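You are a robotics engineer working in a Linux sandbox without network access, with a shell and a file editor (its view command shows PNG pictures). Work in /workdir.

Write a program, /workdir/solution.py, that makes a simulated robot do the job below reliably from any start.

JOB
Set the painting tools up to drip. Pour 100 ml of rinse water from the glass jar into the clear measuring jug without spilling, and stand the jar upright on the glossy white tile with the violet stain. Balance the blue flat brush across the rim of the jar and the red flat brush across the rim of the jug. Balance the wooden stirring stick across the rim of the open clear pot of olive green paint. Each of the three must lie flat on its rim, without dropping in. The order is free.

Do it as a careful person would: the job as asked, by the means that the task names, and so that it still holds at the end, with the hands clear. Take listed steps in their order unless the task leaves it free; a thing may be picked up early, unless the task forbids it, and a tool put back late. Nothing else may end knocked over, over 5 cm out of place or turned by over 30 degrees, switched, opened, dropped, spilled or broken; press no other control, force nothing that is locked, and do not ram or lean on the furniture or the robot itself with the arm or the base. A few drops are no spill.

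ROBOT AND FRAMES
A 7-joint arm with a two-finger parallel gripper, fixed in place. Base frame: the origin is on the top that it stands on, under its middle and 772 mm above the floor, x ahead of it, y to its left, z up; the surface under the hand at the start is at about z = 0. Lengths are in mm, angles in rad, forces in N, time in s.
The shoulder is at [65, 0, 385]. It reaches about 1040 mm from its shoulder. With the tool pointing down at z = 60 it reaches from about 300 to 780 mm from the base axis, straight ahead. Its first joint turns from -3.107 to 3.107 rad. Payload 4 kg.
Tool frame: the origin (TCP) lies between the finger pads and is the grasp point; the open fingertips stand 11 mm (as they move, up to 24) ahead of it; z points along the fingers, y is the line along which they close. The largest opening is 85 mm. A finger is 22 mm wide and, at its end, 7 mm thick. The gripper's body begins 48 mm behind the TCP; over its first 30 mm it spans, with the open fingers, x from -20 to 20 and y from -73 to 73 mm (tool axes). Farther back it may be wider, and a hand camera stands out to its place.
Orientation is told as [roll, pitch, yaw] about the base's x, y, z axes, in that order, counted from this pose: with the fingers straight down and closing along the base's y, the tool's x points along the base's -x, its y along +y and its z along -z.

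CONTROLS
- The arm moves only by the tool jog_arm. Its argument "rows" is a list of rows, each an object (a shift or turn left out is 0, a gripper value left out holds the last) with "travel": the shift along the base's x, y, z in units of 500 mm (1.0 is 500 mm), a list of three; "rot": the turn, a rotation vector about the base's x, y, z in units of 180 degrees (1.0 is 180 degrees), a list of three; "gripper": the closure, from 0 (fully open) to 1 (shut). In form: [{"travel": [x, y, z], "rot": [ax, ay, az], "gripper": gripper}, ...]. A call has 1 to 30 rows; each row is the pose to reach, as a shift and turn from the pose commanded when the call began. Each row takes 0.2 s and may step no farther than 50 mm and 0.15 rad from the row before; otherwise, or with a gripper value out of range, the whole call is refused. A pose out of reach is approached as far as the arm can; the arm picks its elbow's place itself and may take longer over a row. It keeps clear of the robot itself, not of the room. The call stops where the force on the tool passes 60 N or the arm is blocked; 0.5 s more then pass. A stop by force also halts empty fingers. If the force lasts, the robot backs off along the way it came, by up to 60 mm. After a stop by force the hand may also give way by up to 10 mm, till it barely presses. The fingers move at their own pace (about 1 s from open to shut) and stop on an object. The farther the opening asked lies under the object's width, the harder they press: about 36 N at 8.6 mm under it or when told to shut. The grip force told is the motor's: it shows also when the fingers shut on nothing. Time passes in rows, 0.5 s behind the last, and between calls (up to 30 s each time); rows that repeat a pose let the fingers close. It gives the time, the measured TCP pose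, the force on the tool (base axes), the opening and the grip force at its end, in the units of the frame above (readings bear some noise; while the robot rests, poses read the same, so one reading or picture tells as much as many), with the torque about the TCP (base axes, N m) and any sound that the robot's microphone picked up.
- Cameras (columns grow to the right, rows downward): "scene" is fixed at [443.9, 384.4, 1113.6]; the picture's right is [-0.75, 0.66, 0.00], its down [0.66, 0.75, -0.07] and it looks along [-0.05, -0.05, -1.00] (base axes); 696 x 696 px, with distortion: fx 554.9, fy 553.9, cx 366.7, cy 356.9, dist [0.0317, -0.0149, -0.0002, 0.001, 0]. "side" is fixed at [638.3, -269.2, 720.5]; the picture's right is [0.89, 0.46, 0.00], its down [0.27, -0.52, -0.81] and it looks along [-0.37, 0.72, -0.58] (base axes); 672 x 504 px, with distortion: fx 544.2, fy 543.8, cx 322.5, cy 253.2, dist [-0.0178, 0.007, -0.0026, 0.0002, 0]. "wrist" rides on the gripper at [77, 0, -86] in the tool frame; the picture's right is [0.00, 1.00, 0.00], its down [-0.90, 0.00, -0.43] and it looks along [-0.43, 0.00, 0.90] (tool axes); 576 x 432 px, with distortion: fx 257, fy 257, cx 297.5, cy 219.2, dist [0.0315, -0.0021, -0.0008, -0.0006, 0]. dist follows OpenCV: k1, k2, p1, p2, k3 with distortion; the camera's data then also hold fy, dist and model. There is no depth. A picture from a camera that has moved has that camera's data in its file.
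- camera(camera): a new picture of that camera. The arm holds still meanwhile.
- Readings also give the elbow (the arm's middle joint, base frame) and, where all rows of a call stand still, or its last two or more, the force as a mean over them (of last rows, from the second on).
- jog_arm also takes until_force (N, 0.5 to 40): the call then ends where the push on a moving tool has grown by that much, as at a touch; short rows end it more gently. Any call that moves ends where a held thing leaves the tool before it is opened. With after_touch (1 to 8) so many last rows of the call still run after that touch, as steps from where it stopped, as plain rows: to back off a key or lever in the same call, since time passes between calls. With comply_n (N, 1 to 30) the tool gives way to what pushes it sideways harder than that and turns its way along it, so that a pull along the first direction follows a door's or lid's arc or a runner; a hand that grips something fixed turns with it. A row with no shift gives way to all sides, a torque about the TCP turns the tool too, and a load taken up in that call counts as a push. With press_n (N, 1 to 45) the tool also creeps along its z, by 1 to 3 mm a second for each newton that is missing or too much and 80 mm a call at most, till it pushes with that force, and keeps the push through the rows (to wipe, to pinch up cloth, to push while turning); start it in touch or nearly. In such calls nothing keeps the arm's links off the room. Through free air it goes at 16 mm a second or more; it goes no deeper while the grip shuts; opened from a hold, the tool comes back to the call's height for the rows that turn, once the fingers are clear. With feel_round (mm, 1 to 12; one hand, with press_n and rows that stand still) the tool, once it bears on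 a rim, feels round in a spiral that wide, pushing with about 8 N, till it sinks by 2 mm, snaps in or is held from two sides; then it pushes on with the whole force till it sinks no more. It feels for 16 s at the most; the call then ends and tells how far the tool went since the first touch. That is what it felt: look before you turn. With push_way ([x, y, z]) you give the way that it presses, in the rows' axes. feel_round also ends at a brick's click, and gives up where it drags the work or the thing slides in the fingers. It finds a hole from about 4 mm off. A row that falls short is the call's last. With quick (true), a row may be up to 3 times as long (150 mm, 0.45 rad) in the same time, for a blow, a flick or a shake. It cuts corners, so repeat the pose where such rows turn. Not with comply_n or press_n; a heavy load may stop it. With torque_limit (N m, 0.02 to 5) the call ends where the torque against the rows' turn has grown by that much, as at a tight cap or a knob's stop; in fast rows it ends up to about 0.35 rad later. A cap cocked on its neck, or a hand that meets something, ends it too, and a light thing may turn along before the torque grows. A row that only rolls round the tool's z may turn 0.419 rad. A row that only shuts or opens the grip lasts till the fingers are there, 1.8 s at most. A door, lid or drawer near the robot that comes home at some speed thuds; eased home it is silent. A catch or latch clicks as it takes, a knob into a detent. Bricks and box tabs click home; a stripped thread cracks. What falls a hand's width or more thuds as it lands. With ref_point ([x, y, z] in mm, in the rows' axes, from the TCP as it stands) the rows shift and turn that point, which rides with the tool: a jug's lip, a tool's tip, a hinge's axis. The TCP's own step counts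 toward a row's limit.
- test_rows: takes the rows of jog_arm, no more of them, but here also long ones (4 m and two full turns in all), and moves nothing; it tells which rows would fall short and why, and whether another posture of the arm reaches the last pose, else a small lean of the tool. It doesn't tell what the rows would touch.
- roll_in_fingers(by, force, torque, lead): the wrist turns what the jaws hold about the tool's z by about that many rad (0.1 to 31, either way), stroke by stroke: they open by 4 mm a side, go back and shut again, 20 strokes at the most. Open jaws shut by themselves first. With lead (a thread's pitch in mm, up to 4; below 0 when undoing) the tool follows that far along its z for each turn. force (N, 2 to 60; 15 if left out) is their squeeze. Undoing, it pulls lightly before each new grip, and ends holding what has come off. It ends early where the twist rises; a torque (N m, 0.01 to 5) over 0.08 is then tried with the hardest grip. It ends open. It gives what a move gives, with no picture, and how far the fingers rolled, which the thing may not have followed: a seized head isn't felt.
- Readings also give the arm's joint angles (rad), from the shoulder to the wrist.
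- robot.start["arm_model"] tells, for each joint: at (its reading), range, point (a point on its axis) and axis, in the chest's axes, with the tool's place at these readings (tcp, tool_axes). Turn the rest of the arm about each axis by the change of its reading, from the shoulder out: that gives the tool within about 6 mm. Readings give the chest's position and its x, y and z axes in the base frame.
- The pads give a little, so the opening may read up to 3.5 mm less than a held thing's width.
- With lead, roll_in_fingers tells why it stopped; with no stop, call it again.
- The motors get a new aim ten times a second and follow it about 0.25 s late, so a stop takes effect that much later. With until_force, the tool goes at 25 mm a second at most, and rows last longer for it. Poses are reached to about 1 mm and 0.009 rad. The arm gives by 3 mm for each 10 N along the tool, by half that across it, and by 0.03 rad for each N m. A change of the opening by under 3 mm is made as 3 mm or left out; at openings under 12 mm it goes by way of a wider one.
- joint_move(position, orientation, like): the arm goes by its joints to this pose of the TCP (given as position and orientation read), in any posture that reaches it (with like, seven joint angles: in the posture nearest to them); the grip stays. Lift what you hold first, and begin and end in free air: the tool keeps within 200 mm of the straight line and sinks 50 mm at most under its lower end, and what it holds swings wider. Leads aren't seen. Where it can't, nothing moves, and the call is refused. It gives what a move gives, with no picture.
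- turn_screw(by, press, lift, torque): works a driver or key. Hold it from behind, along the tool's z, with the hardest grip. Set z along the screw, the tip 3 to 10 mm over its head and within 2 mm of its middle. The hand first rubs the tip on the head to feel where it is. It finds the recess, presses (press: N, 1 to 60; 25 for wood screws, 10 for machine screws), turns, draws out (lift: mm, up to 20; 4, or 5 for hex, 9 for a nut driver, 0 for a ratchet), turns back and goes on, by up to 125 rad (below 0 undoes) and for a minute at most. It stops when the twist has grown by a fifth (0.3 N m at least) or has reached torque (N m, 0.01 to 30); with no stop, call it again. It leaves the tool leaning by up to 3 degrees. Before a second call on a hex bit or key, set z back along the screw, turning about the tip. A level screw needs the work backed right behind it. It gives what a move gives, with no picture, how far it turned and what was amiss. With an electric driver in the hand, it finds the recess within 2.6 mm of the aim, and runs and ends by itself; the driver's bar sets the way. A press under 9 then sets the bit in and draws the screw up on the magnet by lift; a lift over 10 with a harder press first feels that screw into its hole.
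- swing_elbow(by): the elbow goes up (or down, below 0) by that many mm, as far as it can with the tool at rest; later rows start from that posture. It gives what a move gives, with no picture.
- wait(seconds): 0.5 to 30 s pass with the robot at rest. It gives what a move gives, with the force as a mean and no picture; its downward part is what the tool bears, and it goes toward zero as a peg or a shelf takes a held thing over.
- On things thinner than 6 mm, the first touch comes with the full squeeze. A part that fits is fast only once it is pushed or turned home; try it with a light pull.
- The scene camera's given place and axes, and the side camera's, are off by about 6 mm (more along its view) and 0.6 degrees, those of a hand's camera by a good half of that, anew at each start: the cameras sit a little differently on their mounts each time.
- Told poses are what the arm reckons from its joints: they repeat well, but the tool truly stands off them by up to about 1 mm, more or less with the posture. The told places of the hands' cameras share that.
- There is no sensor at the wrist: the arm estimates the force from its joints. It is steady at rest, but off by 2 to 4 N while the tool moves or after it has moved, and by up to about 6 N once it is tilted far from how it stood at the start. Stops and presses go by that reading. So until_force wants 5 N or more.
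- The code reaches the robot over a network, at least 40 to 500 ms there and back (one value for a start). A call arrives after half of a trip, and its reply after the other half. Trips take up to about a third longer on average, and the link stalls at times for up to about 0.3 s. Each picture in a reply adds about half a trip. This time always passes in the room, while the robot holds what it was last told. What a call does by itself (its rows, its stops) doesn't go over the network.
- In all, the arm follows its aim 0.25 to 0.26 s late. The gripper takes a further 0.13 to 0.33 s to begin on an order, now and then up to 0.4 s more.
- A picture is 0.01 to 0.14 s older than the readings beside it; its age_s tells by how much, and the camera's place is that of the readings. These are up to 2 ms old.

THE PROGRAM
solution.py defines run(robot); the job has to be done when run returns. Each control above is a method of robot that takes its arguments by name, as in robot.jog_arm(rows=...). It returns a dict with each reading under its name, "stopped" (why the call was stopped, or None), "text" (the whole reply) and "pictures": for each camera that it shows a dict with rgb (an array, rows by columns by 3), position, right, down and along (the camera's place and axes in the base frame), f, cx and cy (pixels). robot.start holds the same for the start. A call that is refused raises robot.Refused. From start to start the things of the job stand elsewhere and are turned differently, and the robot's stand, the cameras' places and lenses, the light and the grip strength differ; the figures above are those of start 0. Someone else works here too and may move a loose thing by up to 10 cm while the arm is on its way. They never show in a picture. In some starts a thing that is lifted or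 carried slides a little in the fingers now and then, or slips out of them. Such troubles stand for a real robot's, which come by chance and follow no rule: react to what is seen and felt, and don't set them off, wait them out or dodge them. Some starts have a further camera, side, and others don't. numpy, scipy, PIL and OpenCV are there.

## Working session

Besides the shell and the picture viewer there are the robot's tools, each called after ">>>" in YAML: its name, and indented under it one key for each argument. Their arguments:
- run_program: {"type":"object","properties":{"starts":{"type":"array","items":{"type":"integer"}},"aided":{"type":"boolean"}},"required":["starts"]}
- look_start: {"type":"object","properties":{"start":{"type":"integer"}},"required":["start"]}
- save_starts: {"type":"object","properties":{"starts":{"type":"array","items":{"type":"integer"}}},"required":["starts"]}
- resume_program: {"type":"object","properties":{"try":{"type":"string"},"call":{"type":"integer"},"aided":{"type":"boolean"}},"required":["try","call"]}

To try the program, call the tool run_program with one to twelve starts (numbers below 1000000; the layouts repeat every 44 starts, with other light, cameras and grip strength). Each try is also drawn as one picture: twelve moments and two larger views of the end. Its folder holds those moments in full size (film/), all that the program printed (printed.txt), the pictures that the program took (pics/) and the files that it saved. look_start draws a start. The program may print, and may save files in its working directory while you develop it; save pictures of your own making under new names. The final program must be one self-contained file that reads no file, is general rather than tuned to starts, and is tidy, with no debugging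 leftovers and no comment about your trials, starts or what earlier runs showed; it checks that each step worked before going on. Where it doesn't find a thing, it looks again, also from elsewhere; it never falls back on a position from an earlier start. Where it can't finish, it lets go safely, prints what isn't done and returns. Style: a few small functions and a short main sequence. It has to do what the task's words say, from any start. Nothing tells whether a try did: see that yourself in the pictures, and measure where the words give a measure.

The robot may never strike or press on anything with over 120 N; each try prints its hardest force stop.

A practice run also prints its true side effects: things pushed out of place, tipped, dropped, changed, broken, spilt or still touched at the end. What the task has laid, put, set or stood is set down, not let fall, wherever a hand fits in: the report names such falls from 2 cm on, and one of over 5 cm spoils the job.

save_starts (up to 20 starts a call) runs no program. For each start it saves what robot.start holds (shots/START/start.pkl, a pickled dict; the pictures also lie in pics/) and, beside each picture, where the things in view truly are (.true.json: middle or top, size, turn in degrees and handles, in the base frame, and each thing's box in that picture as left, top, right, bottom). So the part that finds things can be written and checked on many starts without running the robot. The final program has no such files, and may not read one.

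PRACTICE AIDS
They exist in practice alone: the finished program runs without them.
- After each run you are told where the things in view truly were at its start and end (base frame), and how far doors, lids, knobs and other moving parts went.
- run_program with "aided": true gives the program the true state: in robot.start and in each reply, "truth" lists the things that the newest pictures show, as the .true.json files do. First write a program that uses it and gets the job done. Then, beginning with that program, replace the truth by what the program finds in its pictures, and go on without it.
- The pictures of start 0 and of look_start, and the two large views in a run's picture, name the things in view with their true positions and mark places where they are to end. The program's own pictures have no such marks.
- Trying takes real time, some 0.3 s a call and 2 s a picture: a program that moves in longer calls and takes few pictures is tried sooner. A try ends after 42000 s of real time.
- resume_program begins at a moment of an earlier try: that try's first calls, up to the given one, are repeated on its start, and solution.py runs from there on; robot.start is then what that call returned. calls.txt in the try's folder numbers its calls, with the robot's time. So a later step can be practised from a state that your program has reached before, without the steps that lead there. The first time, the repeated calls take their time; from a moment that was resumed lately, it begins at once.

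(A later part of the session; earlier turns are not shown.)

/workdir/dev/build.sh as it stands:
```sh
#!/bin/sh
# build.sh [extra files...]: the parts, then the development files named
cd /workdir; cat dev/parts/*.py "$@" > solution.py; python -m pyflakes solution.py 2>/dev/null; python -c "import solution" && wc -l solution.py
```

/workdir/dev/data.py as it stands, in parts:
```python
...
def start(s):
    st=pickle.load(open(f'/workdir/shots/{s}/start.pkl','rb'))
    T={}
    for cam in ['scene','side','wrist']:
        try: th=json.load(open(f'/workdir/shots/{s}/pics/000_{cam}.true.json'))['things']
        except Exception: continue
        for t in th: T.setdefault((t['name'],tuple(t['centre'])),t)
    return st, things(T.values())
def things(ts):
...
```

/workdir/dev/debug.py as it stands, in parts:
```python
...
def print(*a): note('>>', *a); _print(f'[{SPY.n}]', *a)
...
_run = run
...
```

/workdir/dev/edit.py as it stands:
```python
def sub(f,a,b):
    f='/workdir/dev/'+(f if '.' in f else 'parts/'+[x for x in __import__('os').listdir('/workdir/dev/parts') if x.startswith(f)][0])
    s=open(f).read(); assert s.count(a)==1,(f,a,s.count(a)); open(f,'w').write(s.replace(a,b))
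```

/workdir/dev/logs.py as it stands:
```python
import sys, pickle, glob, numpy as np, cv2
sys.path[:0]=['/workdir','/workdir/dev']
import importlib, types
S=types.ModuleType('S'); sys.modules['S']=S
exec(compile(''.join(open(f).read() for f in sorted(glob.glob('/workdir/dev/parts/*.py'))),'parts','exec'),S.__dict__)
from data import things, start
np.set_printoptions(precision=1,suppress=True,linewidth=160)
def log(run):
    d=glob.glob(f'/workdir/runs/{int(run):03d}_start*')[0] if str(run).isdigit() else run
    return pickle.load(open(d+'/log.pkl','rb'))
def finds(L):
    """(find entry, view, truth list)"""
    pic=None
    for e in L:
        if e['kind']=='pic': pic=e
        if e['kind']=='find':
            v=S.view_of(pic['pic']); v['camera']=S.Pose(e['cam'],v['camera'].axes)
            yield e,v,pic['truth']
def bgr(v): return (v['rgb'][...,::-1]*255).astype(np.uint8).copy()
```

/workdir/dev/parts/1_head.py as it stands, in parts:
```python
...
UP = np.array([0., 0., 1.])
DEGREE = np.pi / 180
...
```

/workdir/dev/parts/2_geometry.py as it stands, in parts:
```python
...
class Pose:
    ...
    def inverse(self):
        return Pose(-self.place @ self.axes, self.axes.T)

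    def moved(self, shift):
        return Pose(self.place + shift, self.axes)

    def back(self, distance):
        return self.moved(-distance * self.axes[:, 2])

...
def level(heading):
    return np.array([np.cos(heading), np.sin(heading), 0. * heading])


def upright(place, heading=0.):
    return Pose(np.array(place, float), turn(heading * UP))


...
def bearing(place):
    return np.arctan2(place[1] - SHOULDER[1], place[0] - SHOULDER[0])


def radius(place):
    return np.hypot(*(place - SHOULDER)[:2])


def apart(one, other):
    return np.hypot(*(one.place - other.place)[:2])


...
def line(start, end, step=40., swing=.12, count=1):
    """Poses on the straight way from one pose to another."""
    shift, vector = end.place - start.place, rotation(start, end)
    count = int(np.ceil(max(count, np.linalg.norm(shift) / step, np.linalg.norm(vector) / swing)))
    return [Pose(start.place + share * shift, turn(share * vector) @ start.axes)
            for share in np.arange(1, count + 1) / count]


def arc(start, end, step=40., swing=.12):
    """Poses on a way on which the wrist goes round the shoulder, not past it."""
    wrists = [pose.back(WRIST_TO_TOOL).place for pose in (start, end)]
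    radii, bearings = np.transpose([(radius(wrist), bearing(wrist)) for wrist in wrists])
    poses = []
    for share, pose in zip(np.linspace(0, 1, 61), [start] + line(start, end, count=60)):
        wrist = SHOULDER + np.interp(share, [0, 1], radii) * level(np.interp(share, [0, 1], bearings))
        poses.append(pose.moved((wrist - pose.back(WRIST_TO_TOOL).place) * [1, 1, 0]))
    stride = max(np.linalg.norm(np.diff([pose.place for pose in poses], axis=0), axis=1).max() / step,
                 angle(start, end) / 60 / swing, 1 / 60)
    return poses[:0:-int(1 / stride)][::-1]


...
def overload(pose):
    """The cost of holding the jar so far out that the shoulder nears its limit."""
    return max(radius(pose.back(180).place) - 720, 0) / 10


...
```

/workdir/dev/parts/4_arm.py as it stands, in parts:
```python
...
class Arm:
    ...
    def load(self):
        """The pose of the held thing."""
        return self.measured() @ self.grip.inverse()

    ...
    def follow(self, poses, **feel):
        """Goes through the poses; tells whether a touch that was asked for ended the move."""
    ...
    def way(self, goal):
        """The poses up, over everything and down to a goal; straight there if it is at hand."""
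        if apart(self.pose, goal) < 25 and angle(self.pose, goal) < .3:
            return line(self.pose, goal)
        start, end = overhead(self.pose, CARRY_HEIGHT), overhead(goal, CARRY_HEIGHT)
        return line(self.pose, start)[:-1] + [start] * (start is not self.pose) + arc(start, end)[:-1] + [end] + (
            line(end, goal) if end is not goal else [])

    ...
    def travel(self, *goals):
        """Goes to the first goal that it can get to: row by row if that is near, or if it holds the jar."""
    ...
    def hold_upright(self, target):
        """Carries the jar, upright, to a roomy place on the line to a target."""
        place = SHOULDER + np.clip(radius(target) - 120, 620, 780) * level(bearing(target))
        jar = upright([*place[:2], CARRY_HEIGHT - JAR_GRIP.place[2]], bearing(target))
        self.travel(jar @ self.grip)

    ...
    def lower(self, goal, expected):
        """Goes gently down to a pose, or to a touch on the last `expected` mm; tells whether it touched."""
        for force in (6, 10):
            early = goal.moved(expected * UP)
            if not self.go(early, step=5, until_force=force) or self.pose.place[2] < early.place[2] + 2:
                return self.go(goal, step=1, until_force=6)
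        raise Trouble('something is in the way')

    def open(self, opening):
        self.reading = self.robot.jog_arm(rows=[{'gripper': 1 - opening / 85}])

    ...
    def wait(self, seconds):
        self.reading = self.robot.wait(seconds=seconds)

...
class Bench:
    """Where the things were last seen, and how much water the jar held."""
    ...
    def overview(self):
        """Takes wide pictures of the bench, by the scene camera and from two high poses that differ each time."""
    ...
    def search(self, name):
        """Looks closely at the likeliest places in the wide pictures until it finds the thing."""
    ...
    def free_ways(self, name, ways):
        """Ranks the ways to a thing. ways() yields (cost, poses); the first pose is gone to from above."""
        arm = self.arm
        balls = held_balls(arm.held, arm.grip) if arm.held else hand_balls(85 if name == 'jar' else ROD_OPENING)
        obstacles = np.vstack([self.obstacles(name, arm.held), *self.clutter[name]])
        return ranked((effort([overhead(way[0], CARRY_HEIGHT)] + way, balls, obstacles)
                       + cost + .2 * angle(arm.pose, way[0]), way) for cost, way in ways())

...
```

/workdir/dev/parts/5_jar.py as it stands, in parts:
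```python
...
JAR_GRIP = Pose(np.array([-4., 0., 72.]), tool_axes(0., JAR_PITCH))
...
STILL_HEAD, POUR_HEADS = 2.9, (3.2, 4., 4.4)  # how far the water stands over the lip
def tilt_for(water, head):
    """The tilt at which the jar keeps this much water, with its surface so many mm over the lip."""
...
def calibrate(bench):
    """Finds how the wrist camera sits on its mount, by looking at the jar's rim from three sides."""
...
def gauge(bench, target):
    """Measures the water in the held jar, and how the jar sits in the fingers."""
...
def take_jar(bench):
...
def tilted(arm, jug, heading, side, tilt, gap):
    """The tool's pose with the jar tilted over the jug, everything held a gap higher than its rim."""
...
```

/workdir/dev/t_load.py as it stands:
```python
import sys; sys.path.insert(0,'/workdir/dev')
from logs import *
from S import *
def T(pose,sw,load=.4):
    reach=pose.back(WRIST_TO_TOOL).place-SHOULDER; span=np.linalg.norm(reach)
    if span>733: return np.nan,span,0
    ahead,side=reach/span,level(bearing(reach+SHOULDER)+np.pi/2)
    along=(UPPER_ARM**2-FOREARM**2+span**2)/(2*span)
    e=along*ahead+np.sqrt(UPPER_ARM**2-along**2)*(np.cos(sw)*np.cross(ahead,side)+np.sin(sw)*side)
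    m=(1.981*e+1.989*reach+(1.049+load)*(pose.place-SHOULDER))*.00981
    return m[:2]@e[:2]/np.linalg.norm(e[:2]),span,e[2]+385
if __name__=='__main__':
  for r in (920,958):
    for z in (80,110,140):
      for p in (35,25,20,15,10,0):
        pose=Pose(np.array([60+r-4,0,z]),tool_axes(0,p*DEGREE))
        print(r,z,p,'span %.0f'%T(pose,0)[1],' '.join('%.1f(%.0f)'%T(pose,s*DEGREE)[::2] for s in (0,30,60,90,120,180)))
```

```bash
cd /workdir/dev; sed -i 's/def radius(place)/def outreach(place)/; s/(radius(wrist)/(outreach(wrist)/; s/max(radius(pose.back/max(outreach(pose.back/' parts/2_geometry.py; sed -i 's/radius(target)/outreach(target)/' parts/4_arm.py
cat > t_plan2.py <<'E'
import sys,time
from logs import *
from S import *
from t_load import T as TQ
def tp(p): return f'az{np.degrees((np.arctan2(*(p.axes[:, 2] + .01 * p.axes[:, 0])[1::-1])-bearing(p.place)+np.pi)%(2*np.pi)-np.pi):4.0f} p{np.degrees(np.arcsin(-p.axes[2, 2].clip(-1, 1))):3.0f} r{np.degrees(np.arcsin(p.axes[2, 1])):3.0f}'
class Done(Exception): pass
class R:
    def __init__(s,st): s.start=st
for s in map(int,sys.argv[1:]):
    st,T=start(s); b=Bench(R(st)); b.things={k:upright([*p,0],y) for k,(p,y) in T.items()}; b.clutter={k:[] for k in T}
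    b.things['jug'].place[:2]+=14*level(b.things['jug'].heading)[:2]
    arm=b.arm; arm.open=lambda o:None; out=[]
    def enter(name,ways):
        t=time.time(); W=b.free_ways(name,ways); raise Done(W,time.time()-t)
    b.enter=enter
    def plan(f,*a):
        try: f(b,*a)
        except Done as d: return d.args
    W,t=plan(take_jar); out.append(f'jar {len(W):2d} {tp(W[0][-1])[:6] if W else ""}')
    arm.held,arm.grip,b.water='jar',JAR_GRIP,220
    W,t=plan(pour_once,100); far=outreach(b.things['jug'].place)>860
    out.append(f'pour {len(W):3d} {t:.0f}s '+(f'{tp(W[0][-8])} Nm {max(TQ(p,1.3*far,.4)[0] for p in W[0]):.1f}' if W else ''))
    W,t=plan(stand_jar); far=outreach(b.things['tile'].place)>860
    if W:
        g=W[0][-1]; j=g@JAR_GRIP.inverse()
        out.append(f'tile {len(W):3d} {tp(g)[:6]} short {apart(j,b.things["tile"]):2.0f} Nm {max(TQ(p,1.3*far,.4)[0] for p in arm.way(W[0][0])[-6:]+W[0]):.1f} span {TQ(g,0)[1]:.0f}')
    else: out.append('tile NONE')
    print(f'{s:2d}',*out,sep=' | ',flush=True)
E
(python t_plan2.py $(seq 0 21) > /tmp/a.txt 2>&1 &  python t_plan2.py $(seq 22 43) > /tmp/b.txt 2>&1; wait); cat /tmp/a.txt /tmp/b.txt
```

```text
 0 | jar 10 az  90 | pour 108 1s az-110 p 69 r-14 Nm 17.5 | tile  71 az   0 short  0 Nm 30.5 span 583
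 1 | jar 15 az  45 | pour  18 0s az -17 p 11 r 71 Nm 31.8 | tile  25 az 121 short  0 Nm 20.3 span 490
 2 | jar 11 az  75 | pour 157 3s az -58 p 74 r -0 Nm 20.6 | tile  81 az   0 short  0 Nm 29.6 span 559
 3 | jar  4 az 105 | pour 143 2s az -58 p 74 r -0 Nm 19.4 | tile  99 az  15 short  0 Nm 27.0 span 498
 4 | jar 12 az  90 | pour 106 2s az-110 p 69 r-14 Nm 17.0 | tile  97 az  15 short  0 Nm 27.5 span 510
 5 | jar 13 az  45 | pour 104 2s az-110 p 69 r-14 Nm 16.7 | tile  79 az   0 short  0 Nm 29.9 span 567
 6 | jar 12 az 105 | pour  65 2s az-124 p 69 r-14 Nm 12.0 | tile  45 az   0 short 12 Nm 31.7 span 657
 7 | jar 11 az  75 | pour  36 1s az -14 p 23 r 66 Nm 31.0 | tile  83 az 106 short  0 Nm 20.7 span 489
 8 | jar 14 az  90 | pour  40 1s az -28 p 35 r 55 Nm 31.2 | tile  74 az 121 short  0 Nm 21.3 span 514
 9 | jar 11 az  90 | pour 149 2s az -58 p 74 r  0 Nm 19.8 | tile  81 az  60 short  0 Nm 32.0 span 699
10 | jar 11 az  15 | pour  65 1s az-124 p 69 r-14 Nm 12.1 | tile  45 az   0 short 12 Nm 31.3 span 650
11 | jar 10 az  90 | pour 141 2s az -58 p 74 r  0 Nm 18.7 | tile  75 az   0 short  0 Nm 30.2 span 575
12 | jar 11 az  75 | pour 125 2s az -72 p 74 r -0 Nm 16.8 | tile  37 az   0 short 12 Nm 33.0 span 682
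13 | jar 15 az  45 | pour  76 1s az-124 p 69 r-14 Nm 12.7 | tile  23 az   0 short 16 Nm 34.4 span 707
14 | jar 11 az  90 | pour 149 2s az -58 p 74 r -0 Nm 19.7 | tile  37 az   0 short 12 Nm 33.2 span 685
15 | jar 13 az  45 | pour  89 1s az-110 p 69 r-14 Nm 14.6 | tile  81 az   0 short  0 Nm 29.6 span 560
16 | jar 13 az  45 | pour  70 1s az-124 p 69 r-14 Nm 12.3 | tile  81 az  60 short  0 Nm 32.0 span 700
17 | jar 14 az  90 | pour  81 1s az-124 p 69 r-14 Nm 13.0 | tile  67 az   0 short  0 Nm 30.9 span 592
18 | jar 11 az  75 | pour  65 1s az-140 p 59 r-28 Nm 13.4 | tile  63 az   0 short  4 Nm 30.0 span 625
19 | jar 13 az  45 | pour  70 1s az-124 p 69 r-14 Nm 12.2 | tile  63 az   0 short  0 Nm 31.6 span 612
20 | jar 13 az  30 | pour  14 0s az -17 p 11 r 71 Nm 33.1 | tile  72 az 121 short  0 Nm 19.1 span 458
21 | jar 15 az  90 | pour  94 1s az-110 p 69 r-14 Nm 14.9 | tile  45 az   0 short 12 Nm 31.4 span 653
22 | jar  9 az  30 | pour 171 2s az -58 p 74 r -0 Nm 23.5 | tile   6 az   0 short 20 Nm 35.5 span 725
23 | jar 15 az -90 | pour  86 2s az 124 p 69 r 14 Nm 13.3 | tile  63 az   0 short  0 Nm 31.4 span 606
24 | jar 14 az  90 | pour  86 2s az-110 p 69 r-14 Nm 14.4 | tile  31 az   0 short 12 Nm 33.7 span 693
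25 | jar 15 az  45 | pour 110 3s az-110 p 69 r-14 Nm 17.8 | tile  77 az   0 short  0 Nm 30.1 span 572
26 | jar 15 az -45 | pour  66 1s az 124 p 69 r 14 Nm 11.8 | tile  77 az   0 short  0 Nm 30.0 span 570
27 | jar 13 az  45 | pour  94 2s az-110 p 69 r-14 Nm 15.1 | tile  29 az   0 short 12 Nm 34.1 span 701
28 | jar 12 az  90 | pour 106 2s az-110 p 69 r-14 Nm 17.0 | tile  51 az   0 short 12 Nm 30.7 span 639
29 | jar  9 az  15 | pour  94 2s az-110 p 69 r-14 Nm 15.5 | tile  31 az   0 short 12 Nm 33.8 span 696
30 | jar 13 az  90 | pour  92 1s az-110 p 69 r-14 Nm 15.7 | tile  85 az  60 short  0 Nm 31.5 span 685
31 | jar 13 az  90 | pour 104 1s az-110 p 69 r-14 Nm 16.9 | tile  15 az   0 short 16 Nm 35.1 span 719
32 | jar 14 az  90 | pour  90 1s az-110 p 69 r-14 Nm 14.6 | tile  43 az   0 short 12 Nm 32.6 span 673
33 | jar  7 az  90 | pour 157 2s az -58 p 74 r -0 Nm 21.5 | tile  69 az   0 short  0 Nm 30.7 span 588
34 | jar 13 az  45 | pour 104 1s az-110 p 69 r-14 Nm 16.6 | tile  18 az   0 short 16 Nm 34.9 span 715
35 | jar 12 az-106 | pour  12 0s az  17 p 11 r-71 Nm 33.7 | tile  72 az-121 short  0 Nm 18.8 span 451
36 | jar 13 az  90 | pour 106 1s az-110 p 69 r-14 Nm 17.4 | tile   6 az   0 short 20 Nm 35.5 span 725
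37 | jar 13 az  45 | pour 120 2s az -72 p 74 r -0 Nm 16.6 | tile  63 az   0 short  0 Nm 30.0 span 627
38 | jar 15 az  90 | pour  94 1s az-110 p 69 r-14 Nm 15.4 | tile  83 az  60 short  0 Nm 31.7 span 690
39 | jar 11 az  75 | pour  98 1s az-110 p 69 r-14 Nm 16.3 | tile  29 az   0 short 12 Nm 33.9 span 698
40 | jar 13 az  45 | pour 131 2s az -58 p 74 r -0 Nm 18.2 | tile  85 az  60 short  0 Nm 31.5 span 685
41 | jar 14 az  90 | pour  80 1s az-124 p 69 r-14 Nm 12.8 | tile  81 az   0 short  0 Nm 29.1 span 546
42 | jar  7 az 105 | pour 139 2s az -58 p 74 r -0 Nm 18.5 | tile  53 az   0 short 12 Nm 30.6 span 637
43 | jar 14 az -90 | pour  96 1s az 110 p 69 r 14 Nm 16.2 | tile  95 az  15 short  0 Nm 27.6 span 514
```

```bash
cd /workdir/dev; python - <<'E'
from edit import sub
sub('2',"return max(outreach(pose.back(180).place) - 720, 0) / 10","return (max(outreach(pose.back(180).place) - 720, 0) / 25) ** 2")
sub('5',"range(0, 33, 4)","range(0, 29, 4)")
sub('5',".max() < 38",".max() < 42")
E
python t_plan2.py 1 7 9 13 20 22 24 31 35 36; cat trial_spill.py | head -3; ls ../runs | tail -30
```

```text
 1 | jar 15 az  45 | pour  18 0s az -17 p 11 r 71 Nm 31.8 | tile  25 az 121 short  0 Nm 20.3 span 490
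 7 | jar 11 az  75 | pour  36 1s az -28 p 35 r 55 Nm 31.8 | tile  74 az 106 short  0 Nm 20.7 span 489
 9 | jar 11 az  90 | pour 149 2s az -58 p 74 r  0 Nm 19.8 | tile  72 az  60 short  0 Nm 32.0 span 699
13 | jar 15 az  45 | pour  76 1s az-124 p 69 r-14 Nm 12.7 | tile  20 az   0 short 24 Nm 34.0 span 699
20 | jar 13 az  30 | pour  14 0s az -17 p 11 r 71 Nm 33.1 | tile  64 az 121 short  0 Nm 19.1 span 458
22 | jar  9 az  30 | pour 171 2s az -58 p 74 r -0 Nm 23.5 | tile   3 az   0 short 28 Nm 35.0 span 717
24 | jar 14 az  90 | pour  86 1s az-110 p 69 r-14 Nm 14.4 | tile  26 az   0 short 20 Nm 33.2 span 686
31 | jar 13 az  90 | pour 104 2s az-110 p 69 r-14 Nm 16.9 | tile  12 az   0 short 28 Nm 34.5 span 707
35 | jar 12 az-106 | pour  12 0s az  17 p 11 r-71 Nm 33.7 | tile  64 az-121 short  0 Nm 18.8 span 451
36 | jar 13 az  90 | pour 106 2s az-110 p 69 r-14 Nm 17.4 | tile   3 az   0 short 28 Nm 35.1 span 717
def trial(robot):
    if abs(robot.start['position'][0] - 59.4) > .5 or abs(robot.start['position'][1] - 455.7) > .5: return _run(robot)
    bench = Bench(robot); arm = bench.arm
004_start0
005_start34
006_start34
007_start0
008_start34
009_start0
010_start0
011_start0
011_start1
011_start20
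011_start22
011_start3
011_start34
012_start0
012_start1
012_start20
012_start22
012_start3
012_start34
013_start0
013_start1
013_start20
013_start22
013_start3
013_start33
013_start34
013_start7
014_start22
```

```bash
cd /workdir/dev; cat > trial_spill.py <<'E'
def trial(robot):
    if abs(robot.start['position'][0] - 59.4) > .5 or abs(robot.start['position'][1] - 455.7) > .5: return _run(robot)
    bench = Bench(robot); arm = bench.arm
    arm.open(85); bench.overview(); bench.search('jar'); calibrate(bench); bench.search('jug'); bench.search('pot')
    take_jar(bench); spot = upright([480, 250, 0]); heading = bearing(spot.place); gauge(bench, spot.place); before = bench.water
    start = tilt_for(bench.water, STILL_HEAD) - 10 * DEGREE; end = tilt_for(bench.water - 100, 4.4)
    tilts = [*np.arange(end, start, -2.5 * DEGREE)[::-1], *[end] * 9, *end - np.arange(1, 6) * 7 * DEGREE]
    way = [tilted(arm, spot, heading, 0., t, 12) for t in tilts]
    arm.travel(way[-1]); arm.follow(line(way[-1], way[0], 20, .07)); arm.wait(1); arm.follow(way[1:])
    gauge(bench, spot.place); print('gauged', before, bench.water, before - bench.water)
    arm.travel(arm.taken_at.moved(30 * UP)); arm.lower(arm.taken_at.moved(-14 * UP), 18); arm.open(85)
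E
./build.sh dev/debug.py dev/trial_spill.py; python - <<'E'
import pickle
for s in (0,44,1,45): print(s,pickle.load(open(f'/workdir/shots/{s}/start.pkl','rb'))['position'])
E
```

```text
1029 solution.py
0 [59.4, 455.7, 397.8]
44 [166.2, 400.5, 469.0]
1 [347.7, 342.1, 435.0]
45 [252.4, 384.6, 426.2]
```

>>> run_program:
  starts: [0,1,20,22,35,36,18,23,42,10,13,43]
  aided: true

```text
start 0: the program ran to its end; ended at 188 s after 72 calls; force stops 0; side effects: spilled 100 ml or g; stir stick lies in olive pot, not on its rim; something was spilt; picture: runs/015_start0/film.png
truly, at the start (base frame, mm): rinse jar middle [416.0, 339.0, 50.0], turned -91.0 degrees; measuring jug middle [324.0, 213.0, 73.0], turned -36.0 degrees; mixing tile middle [659.0, 570.0, 4.0], turned 91.0 degrees; flat brush middle [429.0, 622.0, 8.0], turned -132.0 degrees; stirring stick middle [233.0, 530.0, 2.0], turned 135.0 degrees; pot of olive paint middle [485.0, 526.0, 27.0], turned -134.0 degrees; flat brush middle [385.0, 651.0, 8.0], turned -137.0 degrees; pouring medium pump middle [-14.0, 690.0, 200.0], slid to -0.0 (shut 0.0, open 13.0); pot of pink paint middle [28.0, 495.0, 27.0], turned 37.0 degrees; pot lid middle [-88.0, 513.0, 50.0], turned 45.0 degrees; pot of yellow paint middle [-35.0, 438.0, 27.0], turned 37.0 degrees; mixing cup middle [85.0, 559.0, 27.0], turned 45.0 degrees; canvas middle [138.0, 399.0, 9.0], turned 42.0 degrees; pot lid middle [-85.0, 601.0, 50.0], turned 55.0 degrees; pot of white paint middle [-88.0, 513.0, 27.0], turned 45.0 degrees; pot of red paint middle [-88.0, 371.0, 27.0], turned 37.0 degrees
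truly, at the end (base frame, mm): rinse jar middle [416.0, 340.0, 50.0], turned -91.0 degrees; measuring jug middle [324.0, 213.0, 73.0], turned -36.0 degrees; mixing tile middle [659.0, 570.0, 4.0], turned 91.0 degrees; flat brush middle [429.0, 622.0, 8.0], turned -132.0 degrees; stirring stick middle [233.0, 530.0, 2.0], turned 135.0 degrees; pot of olive paint middle [485.0, 526.0, 27.0], turned -134.0 degrees; flat brush middle [385.0, 651.0, 8.0], turned -137.0 degrees; canvas middle [138.0, 399.0, 9.0], turned 42.0 degrees; mixing cup middle [85.0, 559.0, 27.0], turned 45.0 degrees; mixing cup middle [134.0, 629.0, 27.0], turned 45.0 degrees; canvas middle [11.0, 272.0, 9.0], turned 47.0 degrees; pot of pink paint middle [28.0, 495.0, 27.0], turned 37.0 degrees
truly, parts that move: pouring medium pump slides from 0 (shut) to 13 (open) mm: -0 at the start, -0 to -0 on the way, -0 at the end; speed dial turns from 0 (shut) to 120 (open) degrees: 0 at the start, 0 to 0 on the way, 0 at the end
[67] gauged 219.89646387395 120.47183362753123 99.42463024641879
[72] real 645 s, cpu 35 s

start 1: the program ran to its end; ended at 694 s after 330 calls; force stops 0; side effects: none; picture: runs/015_start1/film.png
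truly, at the start (base frame, mm): rinse jar middle [406.0, 470.0, 50.0], turned -85.0 degrees; measuring jug middle [562.0, 804.0, 73.0], turned 86.0 degrees; mixing tile middle [95.0, 286.0, 4.0], turned -140.0 degrees; flat brush middle [314.0, 262.0, 8.0], turned 48.0 degrees; stirring stick middle [509.0, 354.0, 2.0], turned -45.0 degrees; pot of olive paint middle [322.0, 591.0, 27.0], turned 133.0 degrees; flat brush middle [357.0, 233.0, 8.0], turned 43.0 degrees; speed dial middle [339.0, 85.0, 81.0], turned to 0.0 degrees (shut 0.0, open 120.0)
truly, at the end (base frame, mm): rinse jar middle [96.0, 287.0, 58.0], turned -130.0 degrees; measuring jug middle [562.0, 804.0, 73.0], turned 86.0 degrees; mixing tile middle [95.0, 286.0, 4.0], turned -140.0 degrees; flat brush middle [83.0, 284.0, 115.0], turned 15.0 degrees; stirring stick middle [322.0, 591.0, 56.0], turned -60.0 degrees; pot of olive paint middle [322.0, 591.0, 27.0], turned 133.0 degrees; flat brush middle [564.0, 794.0, 151.0], turned -148.0 degrees; canvas middle [732.0, 612.0, 9.0], turned -133.0 degrees; canvas middle [604.0, 484.0, 9.0], turned -138.0 degrees
truly, parts that move: speed dial turns from 0 (shut) to 120 (open) degrees: 0 at the start, 0 to 0 on the way, 0 at the end; heat switch turns from 8 (shut) to -8 (open) degrees: 8 at the start, 8 to 8 on the way, 8 at the end; pouring medium pump slides from 0 (shut) to 13 (open) mm: -0 at the start, -0 to -0 on the way, -0 at the end; spin painter lid turns from 0 (shut) to 98 (open) degrees: -0 at the start, -0 to -0 on the way, -0 at the end; spin platter turns from 0 (shut) to 360 (open) degrees: -0 at the start, -0 to -0 on the way, -0 at the end
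[104] poured 99 ml
[234] balance: stopped in row 2: the held thing left the tool; the commanded pose is now the measured one
[252] balance: the fingers have missed the red
[330] done
[330] real 7272 s, cpu 89 s

start 20: the program ran to its end; ended at 617 s after 292 calls; force stops 0; side effects: none; picture: runs/015_start20/film.png
truly, at the start (base frame, mm): rinse jar middle [671.0, 199.0, 50.0], turned -159.0 degrees; measuring jug middle [969.0, 121.0, 73.0], turned -172.0 degrees; mixing tile middle [281.0, 119.0, 4.0], turned 21.0 degrees; flat brush middle [407.0, -37.0, 8.0], turned 3.0 degrees; stirring stick middle [732.0, 56.0, 2.0], turned 165.0 degrees; pot of olive paint middle [541.0, 40.0, 27.0], turned -179.0 degrees; flat brush middle [417.0, -88.0, 8.0], turned -2.0 degrees
truly, at the end (base frame, mm): rinse jar middle [279.0, 117.0, 58.0], turned 77.0 degrees; measuring jug middle [969.0, 121.0, 73.0], turned -172.0 degrees; mixing tile middle [281.0, 119.0, 4.0], turned 21.0 degrees; flat brush middle [272.0, 126.0, 115.0], turned -60.0 degrees; stirring stick middle [540.0, 39.0, 56.0], turned 149.0 degrees; pot of olive paint middle [541.0, 40.0, 27.0], turned -179.0 degrees; flat brush middle [988.0, 123.0, 151.0], turned 151.0 degrees; canvas middle [950.0, -85.0, 9.0], turned -178.0 degrees; canvas middle [770.0, -85.0, 9.0], turned 177.0 degrees; pot of red paint middle [950.0, -225.0, 27.0], turned 172.0 degrees
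truly, parts that move: speed dial turns from 0 (shut) to 120 (open) degrees: 0 at the start, 0 to 0 on the way, 0 at the end; spin painter lid turns from 0 (shut) to 98 (open) degrees: -0 at the start, -0 to -0 on the way, -0 at the end; spin platter turns from 0 (shut) to 360 (open) degrees: -0 at the start, -0 to -0 on the way, -0 at the end; pouring medium pump slides from 0 (shut) to 13 (open) mm: -0 at the start, -0 to -0 on the way, -0 at the end; heat switch turns from 8 (shut) to -8 (open) degrees: 8 at the start, 8 to 8 on the way, 8 at the end; drying cabinet door turns from 0 (shut) to 115 (open) degrees: 0 at the start, 0 to 0 on the way, 0 at the end
[99] poured 97 ml
[292] done
[292] real 6143 s, cpu 85 s

start 22: the program ran to its end; ended at 493 s after 318 calls; force stops 0; side effects: none; picture: runs/015_start22/film.png
truly, at the start (base frame, mm): rinse jar middle [615.0, 464.0, 50.0], turned -151.0 degrees; measuring jug middle [419.0, 283.0, 73.0], turned -146.0 degrees; mixing tile middle [815.0, 642.0, 4.0], turned 114.0 degrees; flat brush middle [499.0, 622.0, 8.0], turned -132.0 degrees; stirring stick middle [304.0, 530.0, 2.0], turned 135.0 degrees; pot of olive paint middle [410.0, 491.0, 27.0], turned 139.0 degrees; flat brush middle [456.0, 651.0, 8.0], turned -137.0 degrees
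truly, at the end (base frame, mm): rinse jar middle [793.0, 627.0, 58.0], turned -137.0 degrees; measuring jug middle [419.0, 283.0, 73.0], turned -146.0 degrees; mixing tile middle [815.0, 642.0, 4.0], turned 114.0 degrees; flat brush middle [802.0, 634.0, 115.0], turned -134.0 degrees; stirring stick middle [409.0, 490.0, 56.0], turned 135.0 degrees; pot of olive paint middle [409.0, 491.0, 27.0], turned 139.0 degrees; flat brush middle [433.0, 296.0, 151.0], turned -105.0 degrees; canvas middle [209.0, 399.0, 9.0], turned 42.0 degrees; canvas middle [81.0, 272.0, 9.0], turned 47.0 degrees
truly, parts that move: speed dial turns from 0 (shut) to 120 (open) degrees: 0 at the start, 0 to 0 on the way, 0 at the end; pouring medium pump slides from 0 (shut) to 13 (open) mm: -0 at the start, -0 to -0 on the way, -0 at the end; spin painter lid turns from 0 (shut) to 98 (open) degrees: -0 at the start, -0 to -0 on the way, -0 at the end; spin platter turns from 0 (shut) to 360 (open) degrees: -0 at the start, -0 to -0 on the way, -0 at the end; heat switch turns from 8 (shut) to -8 (open) degrees: 8 at the start, 8 to 8 on the way, 8 at the end
[94] poured 96 ml
[103] stand_jar: stopped in row 9: the arm was blocked; the commanded pose is now the measured one
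[117] stand_jar: stopped in row 9: the arm was blocked; the commanded pose is now the measured one
[318] done
[318] real 1595 s, cpu 87 s

start 35: the program ran to its end; ended at 577 s after 328 calls; force stops 0; side effects: none; picture: runs/015_start35/film.png
truly, at the start (base frame, mm): rinse jar middle [195.0, -380.0, 50.0], turned -44.0 degrees; measuring jug middle [226.0, -927.0, 73.0], turned 177.0 degrees; mixing tile middle [226.0, -176.0, 4.0], turned -170.0 degrees; flat brush middle [63.0, -407.0, 8.0], turned -87.0 degrees; stirring stick middle [-16.0, -622.0, 2.0], turned -163.0 degrees; pot of olive paint middle [309.0, -666.0, 27.0], turned 58.0 degrees; flat brush middle [12.0, -417.0, 8.0], turned -92.0 degrees
truly, at the end (base frame, mm): rinse jar middle [226.0, -175.0, 58.0], turned -19.0 degrees; measuring jug middle [226.0, -927.0, 73.0], turned 177.0 degrees; mixing tile middle [226.0, -176.0, 4.0], turned -170.0 degrees; flat brush middle [239.0, -175.0, 115.0], turned 180.0 degrees; stirring stick middle [310.0, -666.0, 56.0], turned -90.0 degrees; pot of olive paint middle [309.0, -666.0, 27.0], turned 58.0 degrees; flat brush middle [240.0, -935.0, 152.0], turned 105.0 degrees; canvas middle [15.0, -770.0, 9.0], turned 87.0 degrees; canvas middle [15.0, -950.0, 9.0], turned 92.0 degrees
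truly, parts that move: speed dial turns from 0 (shut) to 120 (open) degrees: 0 at the start, 0 to 0 on the way, 0 at the end; heat switch turns from 8 (shut) to -8 (open) degrees: 8 at the start, 8 to 8 on the way, 8 at the end; spin painter lid turns from 0 (shut) to 98 (open) degrees: -0 at the start, -0 to -0 on the way, -0 at the end; spin platter turns from 0 (shut) to 360 (open) degrees: -0 at the start, -0 to -0 on the way, 0 at the end; pouring medium pump slides from 0 (shut) to 13 (open) mm: -0 at the start, -0 to -0 on the way, -0 at the end; drying cabinet door turns from 0 (shut) to 115 (open) degrees: 0 at the start, 0 to 0 on the way, 0 at the end
[96] poured 96 ml
[222] balance: the fingers have missed the red
[244] balance: the held thing left the tool; the commanded pose is now the measured one
[328] done
[328] real 1652 s, cpu 93 s

start 36: the program ran to its end; ended at 685 s after 373 calls; force stops 0; side effects: none; picture: runs/015_start36/film.png
truly, at the start (base frame, mm): rinse jar middle [491.0, 359.0, 50.0], turned -9.0 degrees; measuring jug middle [294.0, 191.0, 73.0], turned -129.0 degrees; mixing tile middle [704.0, 754.0, 4.0], turned -8.0 degrees; flat brush middle [464.0, 657.0, 8.0], turned -132.0 degrees; stirring stick middle [269.0, 566.0, 2.0], turned 135.0 degrees; pot of olive paint middle [383.0, 483.0, 27.0], turned 129.0 degrees; flat brush middle [421.0, 687.0, 8.0], turned -137.0 degrees
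truly, at the end (base frame, mm): rinse jar middle [491.0, 361.0, 50.0], turned -9.0 degrees; measuring jug middle [294.0, 191.0, 73.0], turned -129.0 degrees; mixing tile middle [704.0, 754.0, 4.0], turned -8.0 degrees; flat brush middle [500.0, 372.0, 107.0], turned -135.0 degrees; stirring stick middle [381.0, 483.0, 56.0], turned 135.0 degrees; pot of olive paint middle [383.0, 483.0, 27.0], turned 129.0 degrees; flat brush middle [300.0, 210.0, 152.0], turned -60.0 degrees; canvas middle [173.0, 435.0, 9.0], turned 42.0 degrees; canvas middle [46.0, 308.0, 9.0], turned 47.0 degrees
truly, parts that move: speed dial turns from 0 (shut) to 120 (open) degrees: 0 at the start, 0 to 0 on the way, 0 at the end; pouring medium pump slides from 0 (shut) to 13 (open) mm: -0 at the start, -0 to -0 on the way, -0 at the end; spin painter lid turns from 0 (shut) to 98 (open) degrees: -0 at the start, -0 to -0 on the way, -0 at the end; spin platter turns from 0 (shut) to 360 (open) degrees: -0 at the start, -0 to -0 on the way, -0 at the end; heat switch turns from 8 (shut) to -8 (open) degrees: 8 at the start, 8 to 8 on the way, 8 at the end; drying cabinet door turns from 0 (shut) to 115 (open) degrees: 0 at the start, 0 to 0 on the way, 0 at the end
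[106] poured 98 ml
[115] stand_jar: stopped in row 9: the arm was blocked; the commanded pose is now the measured one
[129] stand_jar: stopped in row 9: the arm was blocked; the commanded pose is now the measured one
[143] stand_jar: stopped in row 9: the arm was blocked; the commanded pose is now the measured one
[354] balance: the stick is not found
[373] not done: the jar on the tile
[373] real 1918 s, cpu 106 s

start 18: the program ran to its end; ended at 474 s after 298 calls; force stops 0; side effects: none; picture: runs/015_start18/film.png
truly, at the start (base frame, mm): rinse jar middle [565.0, 477.0, 50.0], turned 164.0 degrees; measuring jug middle [236.0, 148.0, 73.0], turned -4.0 degrees; mixing tile middle [632.0, 660.0, 4.0], turned -142.0 degrees; flat brush middle [464.0, 657.0, 8.0], turned -132.0 degrees; stirring stick middle [269.0, 566.0, 2.0], turned 135.0 degrees; pot of olive paint middle [394.0, 493.0, 27.0], turned 22.0 degrees; flat brush middle [420.0, 687.0, 8.0], turned -137.0 degrees; canvas middle [173.0, 435.0, 9.0], turned 42.0 degrees
truly, at the end (base frame, mm): rinse jar middle [633.0, 663.0, 58.0], turned 169.0 degrees; measuring jug middle [236.0, 148.0, 73.0], turned -4.0 degrees; mixing tile middle [632.0, 660.0, 4.0], turned -142.0 degrees; flat brush middle [640.0, 669.0, 115.0], turned -135.0 degrees; stirring stick middle [395.0, 494.0, 56.0], turned 135.0 degrees; pot of olive paint middle [394.0, 493.0, 27.0], turned 22.0 degrees; flat brush middle [217.0, 152.0, 151.0], turned -44.0 degrees; canvas middle [46.0, 308.0, 9.0], turned 47.0 degrees; canvas middle [173.0, 435.0, 9.0], turned 42.0 degrees; pot of red paint middle [-53.0, 407.0, 27.0], turned 37.0 degrees; pot of yellow paint middle [0.0, 474.0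, 27.0], turned 37.0 degrees; pot of pink paint middle [64.0, 530.0, 27.0], turned 37.0 degrees
truly, parts that move: speed dial turns from 0 (shut) to 120 (open) degrees: 0 at the start, 0 to 0 on the way, 0 at the end; pouring medium pump slides from 0 (shut) to 13 (open) mm: -0 at the start, -0 to -0 on the way, -0 at the end; spin painter lid turns from 0 (shut) to 98 (open) degrees: -0 at the start, -0 to -0 on the way, -0 at the end; spin platter turns from 0 (shut) to 360 (open) degrees: -0 at the start, -0 to -0 on the way, -0 at the end
[109] poured 102 ml
[298] done
[298] real 1623 s, cpu 89 s

start 23: the program ran to its end; ended at 494 s after 285 calls; force stops 0; side effects: none; picture: runs/015_start23/film.png
truly, at the start (base frame, mm): rinse jar middle [369.0, -503.0, 50.0], turned -156.0 degrees; measuring jug middle [91.0, -241.0, 73.0], turned 35.0 degrees; mixing tile middle [514.0, -718.0, 4.0], turned 136.0 degrees; flat brush middle [622.0, -499.0, 8.0], turned 138.0 degrees; stirring stick middle [530.0, -304.0, 2.0], turned 45.0 degrees; pot of olive paint middle [423.0, -404.0, 27.0], turned -152.0 degrees; flat brush middle [651.0, -455.0, 8.0], turned 133.0 degrees; pouring medium pump middle [690.0, -56.0, 200.0], slid to -0.0 (shut 0.0, open 13.0); pot lid middle [513.0, 18.0, 50.0], turned -45.0 degrees; pot lid middle [601.0, 14.0, 50.0], turned -35.0 degrees; pouring medium bottle middle [711.0, -53.0, 82.0], turned -80.0 degrees; pot of pink paint middle [495.0, -99.0, 27.0], turned -53.0 degrees; pot of white paint middle [513.0, 18.0, 27.0], turned -45.0 degrees; pot of yellow paint middle [438.0, -35.0, 27.0], turned -53.0 degrees; mixing cup middle [559.0, -155.0, 27.0], turned -45.0 degrees; pot of black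 paint middle [601.0, 14.0, 27.0], turned -35.0 degrees
truly, at the end (base frame, mm): rinse jar middle [512.0, -722.0, 58.0], turned 160.0 degrees; measuring jug middle [91.0, -241.0, 73.0], turned 35.0 degrees; mixing tile middle [514.0, -718.0, 4.0], turned 136.0 degrees; flat brush middle [516.0, -732.0, 115.0], turned 120.0 degrees; stirring stick middle [424.0, -401.0, 56.0], turned 45.0 degrees; pot of olive paint middle [423.0, -404.0, 27.0], turned -152.0 degrees; flat brush middle [83.0, -246.0, 152.0], turned -150.0 degrees; canvas middle [272.0, -81.0, 9.0], turned -43.0 degrees; canvas middle [400.0, -208.0, 9.0], turned -48.0 degrees
truly, parts that move: pouring medium pump slides from 0 (shut) to 13 (open) mm: -0 at the start, -0 to -0 on the way, -0 at the end; speed dial turns from 0 (shut) to 120 (open) degrees: 0 at the start, 0 to 0 on the way, 0 at the end; spin painter lid turns from 0 (shut) to 98 (open) degrees: -0 at the start, -0 to -0 on the way, -0 at the end; spin platter turns from 0 (shut) to 360 (open) degrees: -0 at the start, -0 to -0 on the way, -0 at the end; heat switch turns from 8 (shut) to -8 (open) degrees: 8 at the start, 8 to 8 on the way, 8 at the end
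[92] poured 101 ml
[285] done
[285] real 1566 s, cpu 84 s

start 42: the program ran to its end; ended at 429 s after 278 calls; force stops 0; side effects: none; picture: runs/015_start42/film.png
truly, at the start (base frame, mm): rinse jar middle [473.0, 388.0, 50.0], turned -141.0 degrees; measuring jug middle [369.0, 260.0, 73.0], turned 50.0 degrees; mixing tile middle [723.0, 599.0, 4.0], turned 33.0 degrees; flat brush middle [464.0, 657.0, 8.0], turned -132.0 degrees; stirring stick middle [269.0, 566.0, 2.0], turned 135.0 degrees; pot of olive paint middle [392.0, 501.0, 27.0], turned -61.0 degrees; flat brush middle [421.0, 687.0, 8.0], turned -137.0 degrees
truly, at the end (base frame, mm): rinse jar middle [719.0, 596.0, 58.0], turned -51.0 degrees; measuring jug middle [369.0, 260.0, 73.0], turned 50.0 degrees; mixing tile middle [723.0, 599.0, 4.0], turned 33.0 degrees; flat brush middle [728.0, 603.0, 115.0], turned -136.0 degrees; stirring stick middle [394.0, 502.0, 56.0], turned 135.0 degrees; pot of olive paint middle [392.0, 501.0, 27.0], turned -61.0 degrees; flat brush middle [361.0, 253.0, 151.0], turned -91.0 degrees; canvas middle [173.0, 435.0, 9.0], turned 42.0 degrees; canvas middle [46.0, 308.0, 9.0], turned 47.0 degrees
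truly, parts that move: speed dial turns from 0 (shut) to 120 (open) degrees: 0 at the start, 0 to 0 on the way, 0 at the end; pouring medium pump slides from 0 (shut) to 13 (open) mm: -0 at the start, -0 to -0 on the way, -0 at the end; spin painter lid turns from 0 (shut) to 98 (open) degrees: -0 at the start, -0 to -0 on the way, -0 at the end; spin platter turns from 0 (shut) to 360 (open) degrees: -0 at the start, -0 to -0 on the way, -0 at the end
[92] poured 98 ml
[278] done
[278] real 1478 s, cpu 83 s

start 10: the program ran to its end; ended at 641 s after 372 calls; force stops 0; side effects: none; picture: runs/015_start10/film.png
truly, at the start (base frame, mm): rinse jar middle [555.0, 525.0, 50.0], turned 29.0 degrees; measuring jug middle [228.0, 141.0, 73.0], turned -69.0 degrees; mixing tile middle [708.0, 634.0, 4.0], turned 55.0 degrees; flat brush middle [429.0, 622.0, 8.0], turned -132.0 degrees; stirring stick middle [265.0, 510.0, 2.0], turned -134.0 degrees; pot of olive paint middle [405.0, 477.0, 27.0], turned 39.0 degrees; flat brush middle [385.0, 651.0, 8.0], turned -137.0 degrees
truly, at the end (base frame, mm): rinse jar middle [704.0, 629.0, 58.0], turned 28.0 degrees; measuring jug middle [228.0, 141.0, 73.0], turned -69.0 degrees; mixing tile middle [708.0, 634.0, 4.0], turned 55.0 degrees; flat brush middle [704.0, 643.0, 115.0], turned -106.0 degrees; stirring stick middle [403.0, 476.0, 56.0], turned 180.0 degrees; pot of olive paint middle [405.0, 477.0, 27.0], turned 39.0 degrees; flat brush middle [216.0, 157.0, 151.0], turned -30.0 degrees; canvas middle [138.0, 399.0, 9.0], turned 42.0 degrees; canvas middle [11.0, 272.0, 9.0], turned 47.0 degrees; pot of yellow paint middle [-35.0, 438.0, 27.0], turned 37.0 degrees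; pot of pink paint middle [28.0, 495.0, 27.0], turned 37.0 degrees; pot of red paint middle [-88.0, 371.0, 27.0], turned 37.0 degrees
truly, parts that move: speed dial turns from 0 (shut) to 120 (open) degrees: 0 at the start, 0 to 0 on the way, 0 at the end; pouring medium pump slides from 0 (shut) to 13 (open) mm: -0 at the start, -0 to -0 on the way, -0 at the end; spin painter lid turns from 0 (shut) to 98 (open) degrees: -0 at the start, -0 to -0 on the way, -0 at the end; spin platter turns from 0 (shut) to 360 (open) degrees: -0 at the start, -0 to -0 on the way, -0 at the end; heat switch turns from 8 (shut) to -8 (open) degrees: 8 at the start, 8 to 8 on the way, 8 at the end; dial turns from 0 (shut) to 355 (open) degrees: 0 at the start, 0 to 0 on the way, 0 at the end
[108] poured 100 ml
[294] balance: a pose is out of reach
[298] balance: a pose is out of reach
[302] balance: a pose is out of reach
[372] not done: the stick across the pot
[372] real 1687 s, cpu 97 s

start 13: the program ran to its end; ended at 752 s after 488 calls; force stops 0; side effects: none; picture: runs/015_start13/film.png
truly, at the start (base frame, mm): rinse jar middle [497.0, 378.0, 50.0], turned -101.0 degrees; measuring jug middle [265.0, 177.0, 73.0], turned 23.0 degrees; mixing tile middle [686.0, 739.0, 4.0], turned -164.0 degrees; flat brush middle [464.0, 657.0, 8.0], turned -132.0 degrees; stirring stick middle [358.0, 482.0, 2.0], turned -33.0 degrees; pot of olive paint middle [552.0, 489.0, 27.0], turned -110.0 degrees; flat brush middle [421.0, 687.0, 8.0], turned -137.0 degrees
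truly, at the end (base frame, mm): rinse jar middle [670.0, 722.0, 58.0], turned -139.0 degrees; measuring jug middle [265.0, 177.0, 73.0], turned 23.0 degrees; mixing tile middle [686.0, 739.0, 4.0], turned -164.0 degrees; flat brush middle [680.0, 730.0, 115.0], turned -136.0 degrees; stirring stick middle [553.0, 490.0, 56.0], turned 15.0 degrees; pot of olive paint middle [552.0, 489.0, 27.0], turned -110.0 degrees; flat brush middle [249.0, 176.0, 151.0], turned -45.0 degrees; canvas middle [46.0, 308.0, 9.0], turned 47.0 degrees; canvas middle [173.0, 435.0, 9.0], turned 42.0 degrees; pot of yellow paint middle [0.0, 474.0, 27.0], turned 37.0 degrees
truly, parts that move: speed dial turns from 0 (shut) to 120 (open) degrees: 0 at the start, 0 to 0 on the way, 0 at the end; pouring medium pump slides from 0 (shut) to 13 (open) mm: -0 at the start, -0 to -0 on the way, -0 at the end; spin painter lid turns from 0 (shut) to 98 (open) degrees: -0 at the start, -0 to -0 on the way, -0 at the end; spin platter turns from 0 (shut) to 360 (open) degrees: -0 at the start, -0 to -0 on the way, -0 at the end; heat switch turns from 8 (shut) to -8 (open) degrees: 8 at the start, 8 to 8 on the way, 8 at the end; drying cabinet door turns from 0 (shut) to 115 (open) degrees: 0 at the start, 0 to 0 on the way, 0 at the end; heat dial turns from 0 (shut) to 150 (open) degrees: 0 at the start, 0 to 0 on the way, 0 at the end
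[97] poured 102 ml
[282] balance: the stick is not found
[349] balance: the stick is not found
[416] balance: the stick is not found
[488] not done: the stick across the pot
[488] real 8776 s, cpu 133 s

start 43: the program ran to its end; ended at 475 s after 306 calls; force stops 0; side effects: none; picture: runs/015_start43/film.png
truly, at the start (base frame, mm): rinse jar middle [568.0, -70.0, 50.0], turned 152.0 degrees; measuring jug middle [372.0, -33.0, 73.0], turned -74.0 degrees; mixing tile middle [802.0, 7.0, 4.0], turned -86.0 degrees; flat brush middle [793.0, 137.0, 8.0], turned -177.0 degrees; stirring stick middle [627.0, 28.0, 2.0], turned 5.0 degrees; pot of olive paint middle [585.0, 134.0, 27.0], turned -125.0 degrees; flat brush middle [783.0, 188.0, 8.0], turned 178.0 degrees
truly, at the end (base frame, mm): rinse jar middle [803.0, 9.0, 58.0], turned 115.0 degrees; measuring jug middle [372.0, -33.0, 73.0], turned -74.0 degrees; mixing tile middle [802.0, 7.0, 4.0], turned -86.0 degrees; flat brush middle [816.0, 10.0, 115.0], turned -180.0 degrees; stirring stick middle [584.0, 134.0, 56.0], turned -45.0 degrees; pot of olive paint middle [585.0, 134.0, 27.0], turned -125.0 degrees; flat brush middle [370.0, -11.0, 152.0], turned -120.0 degrees; canvas middle [430.0, 185.0, 9.0], turned -3.0 degrees; canvas middle [250.0, 185.0, 9.0], turned 2.0 degrees; pot of pink paint middle [420.0, 330.0, 27.0], turned -8.0 degrees; pot of yellow paint middle [335.0, 335.0, 27.0], turned -8.0 degrees; mixing cup middle [505.0, 335.0, 27.0], turned 0.0 degrees; pot of red paint middle [250.0, 325.0, 27.0], turned -8.0 degrees
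truly, parts that move: pouring medium pump slides from 0 (shut) to 13 (open) mm: -0 at the start, -0 to -0 on the way, -0 at the end; speed dial turns from 0 (shut) to 120 (open) degrees: 0 at the start, 0 to 0 on the way, 0 at the end; spin painter lid turns from 0 (shut) to 98 (open) degrees: -0 at the start, -0 to -0 on the way, -0 at the end; spin platter turns from 0 (shut) to 360 (open) degrees: -0 at the start, -0 to -0 on the way, -0 at the end
[96] poured 99 ml
[306] done
[306] real 1453 s, cpu 86 s
```

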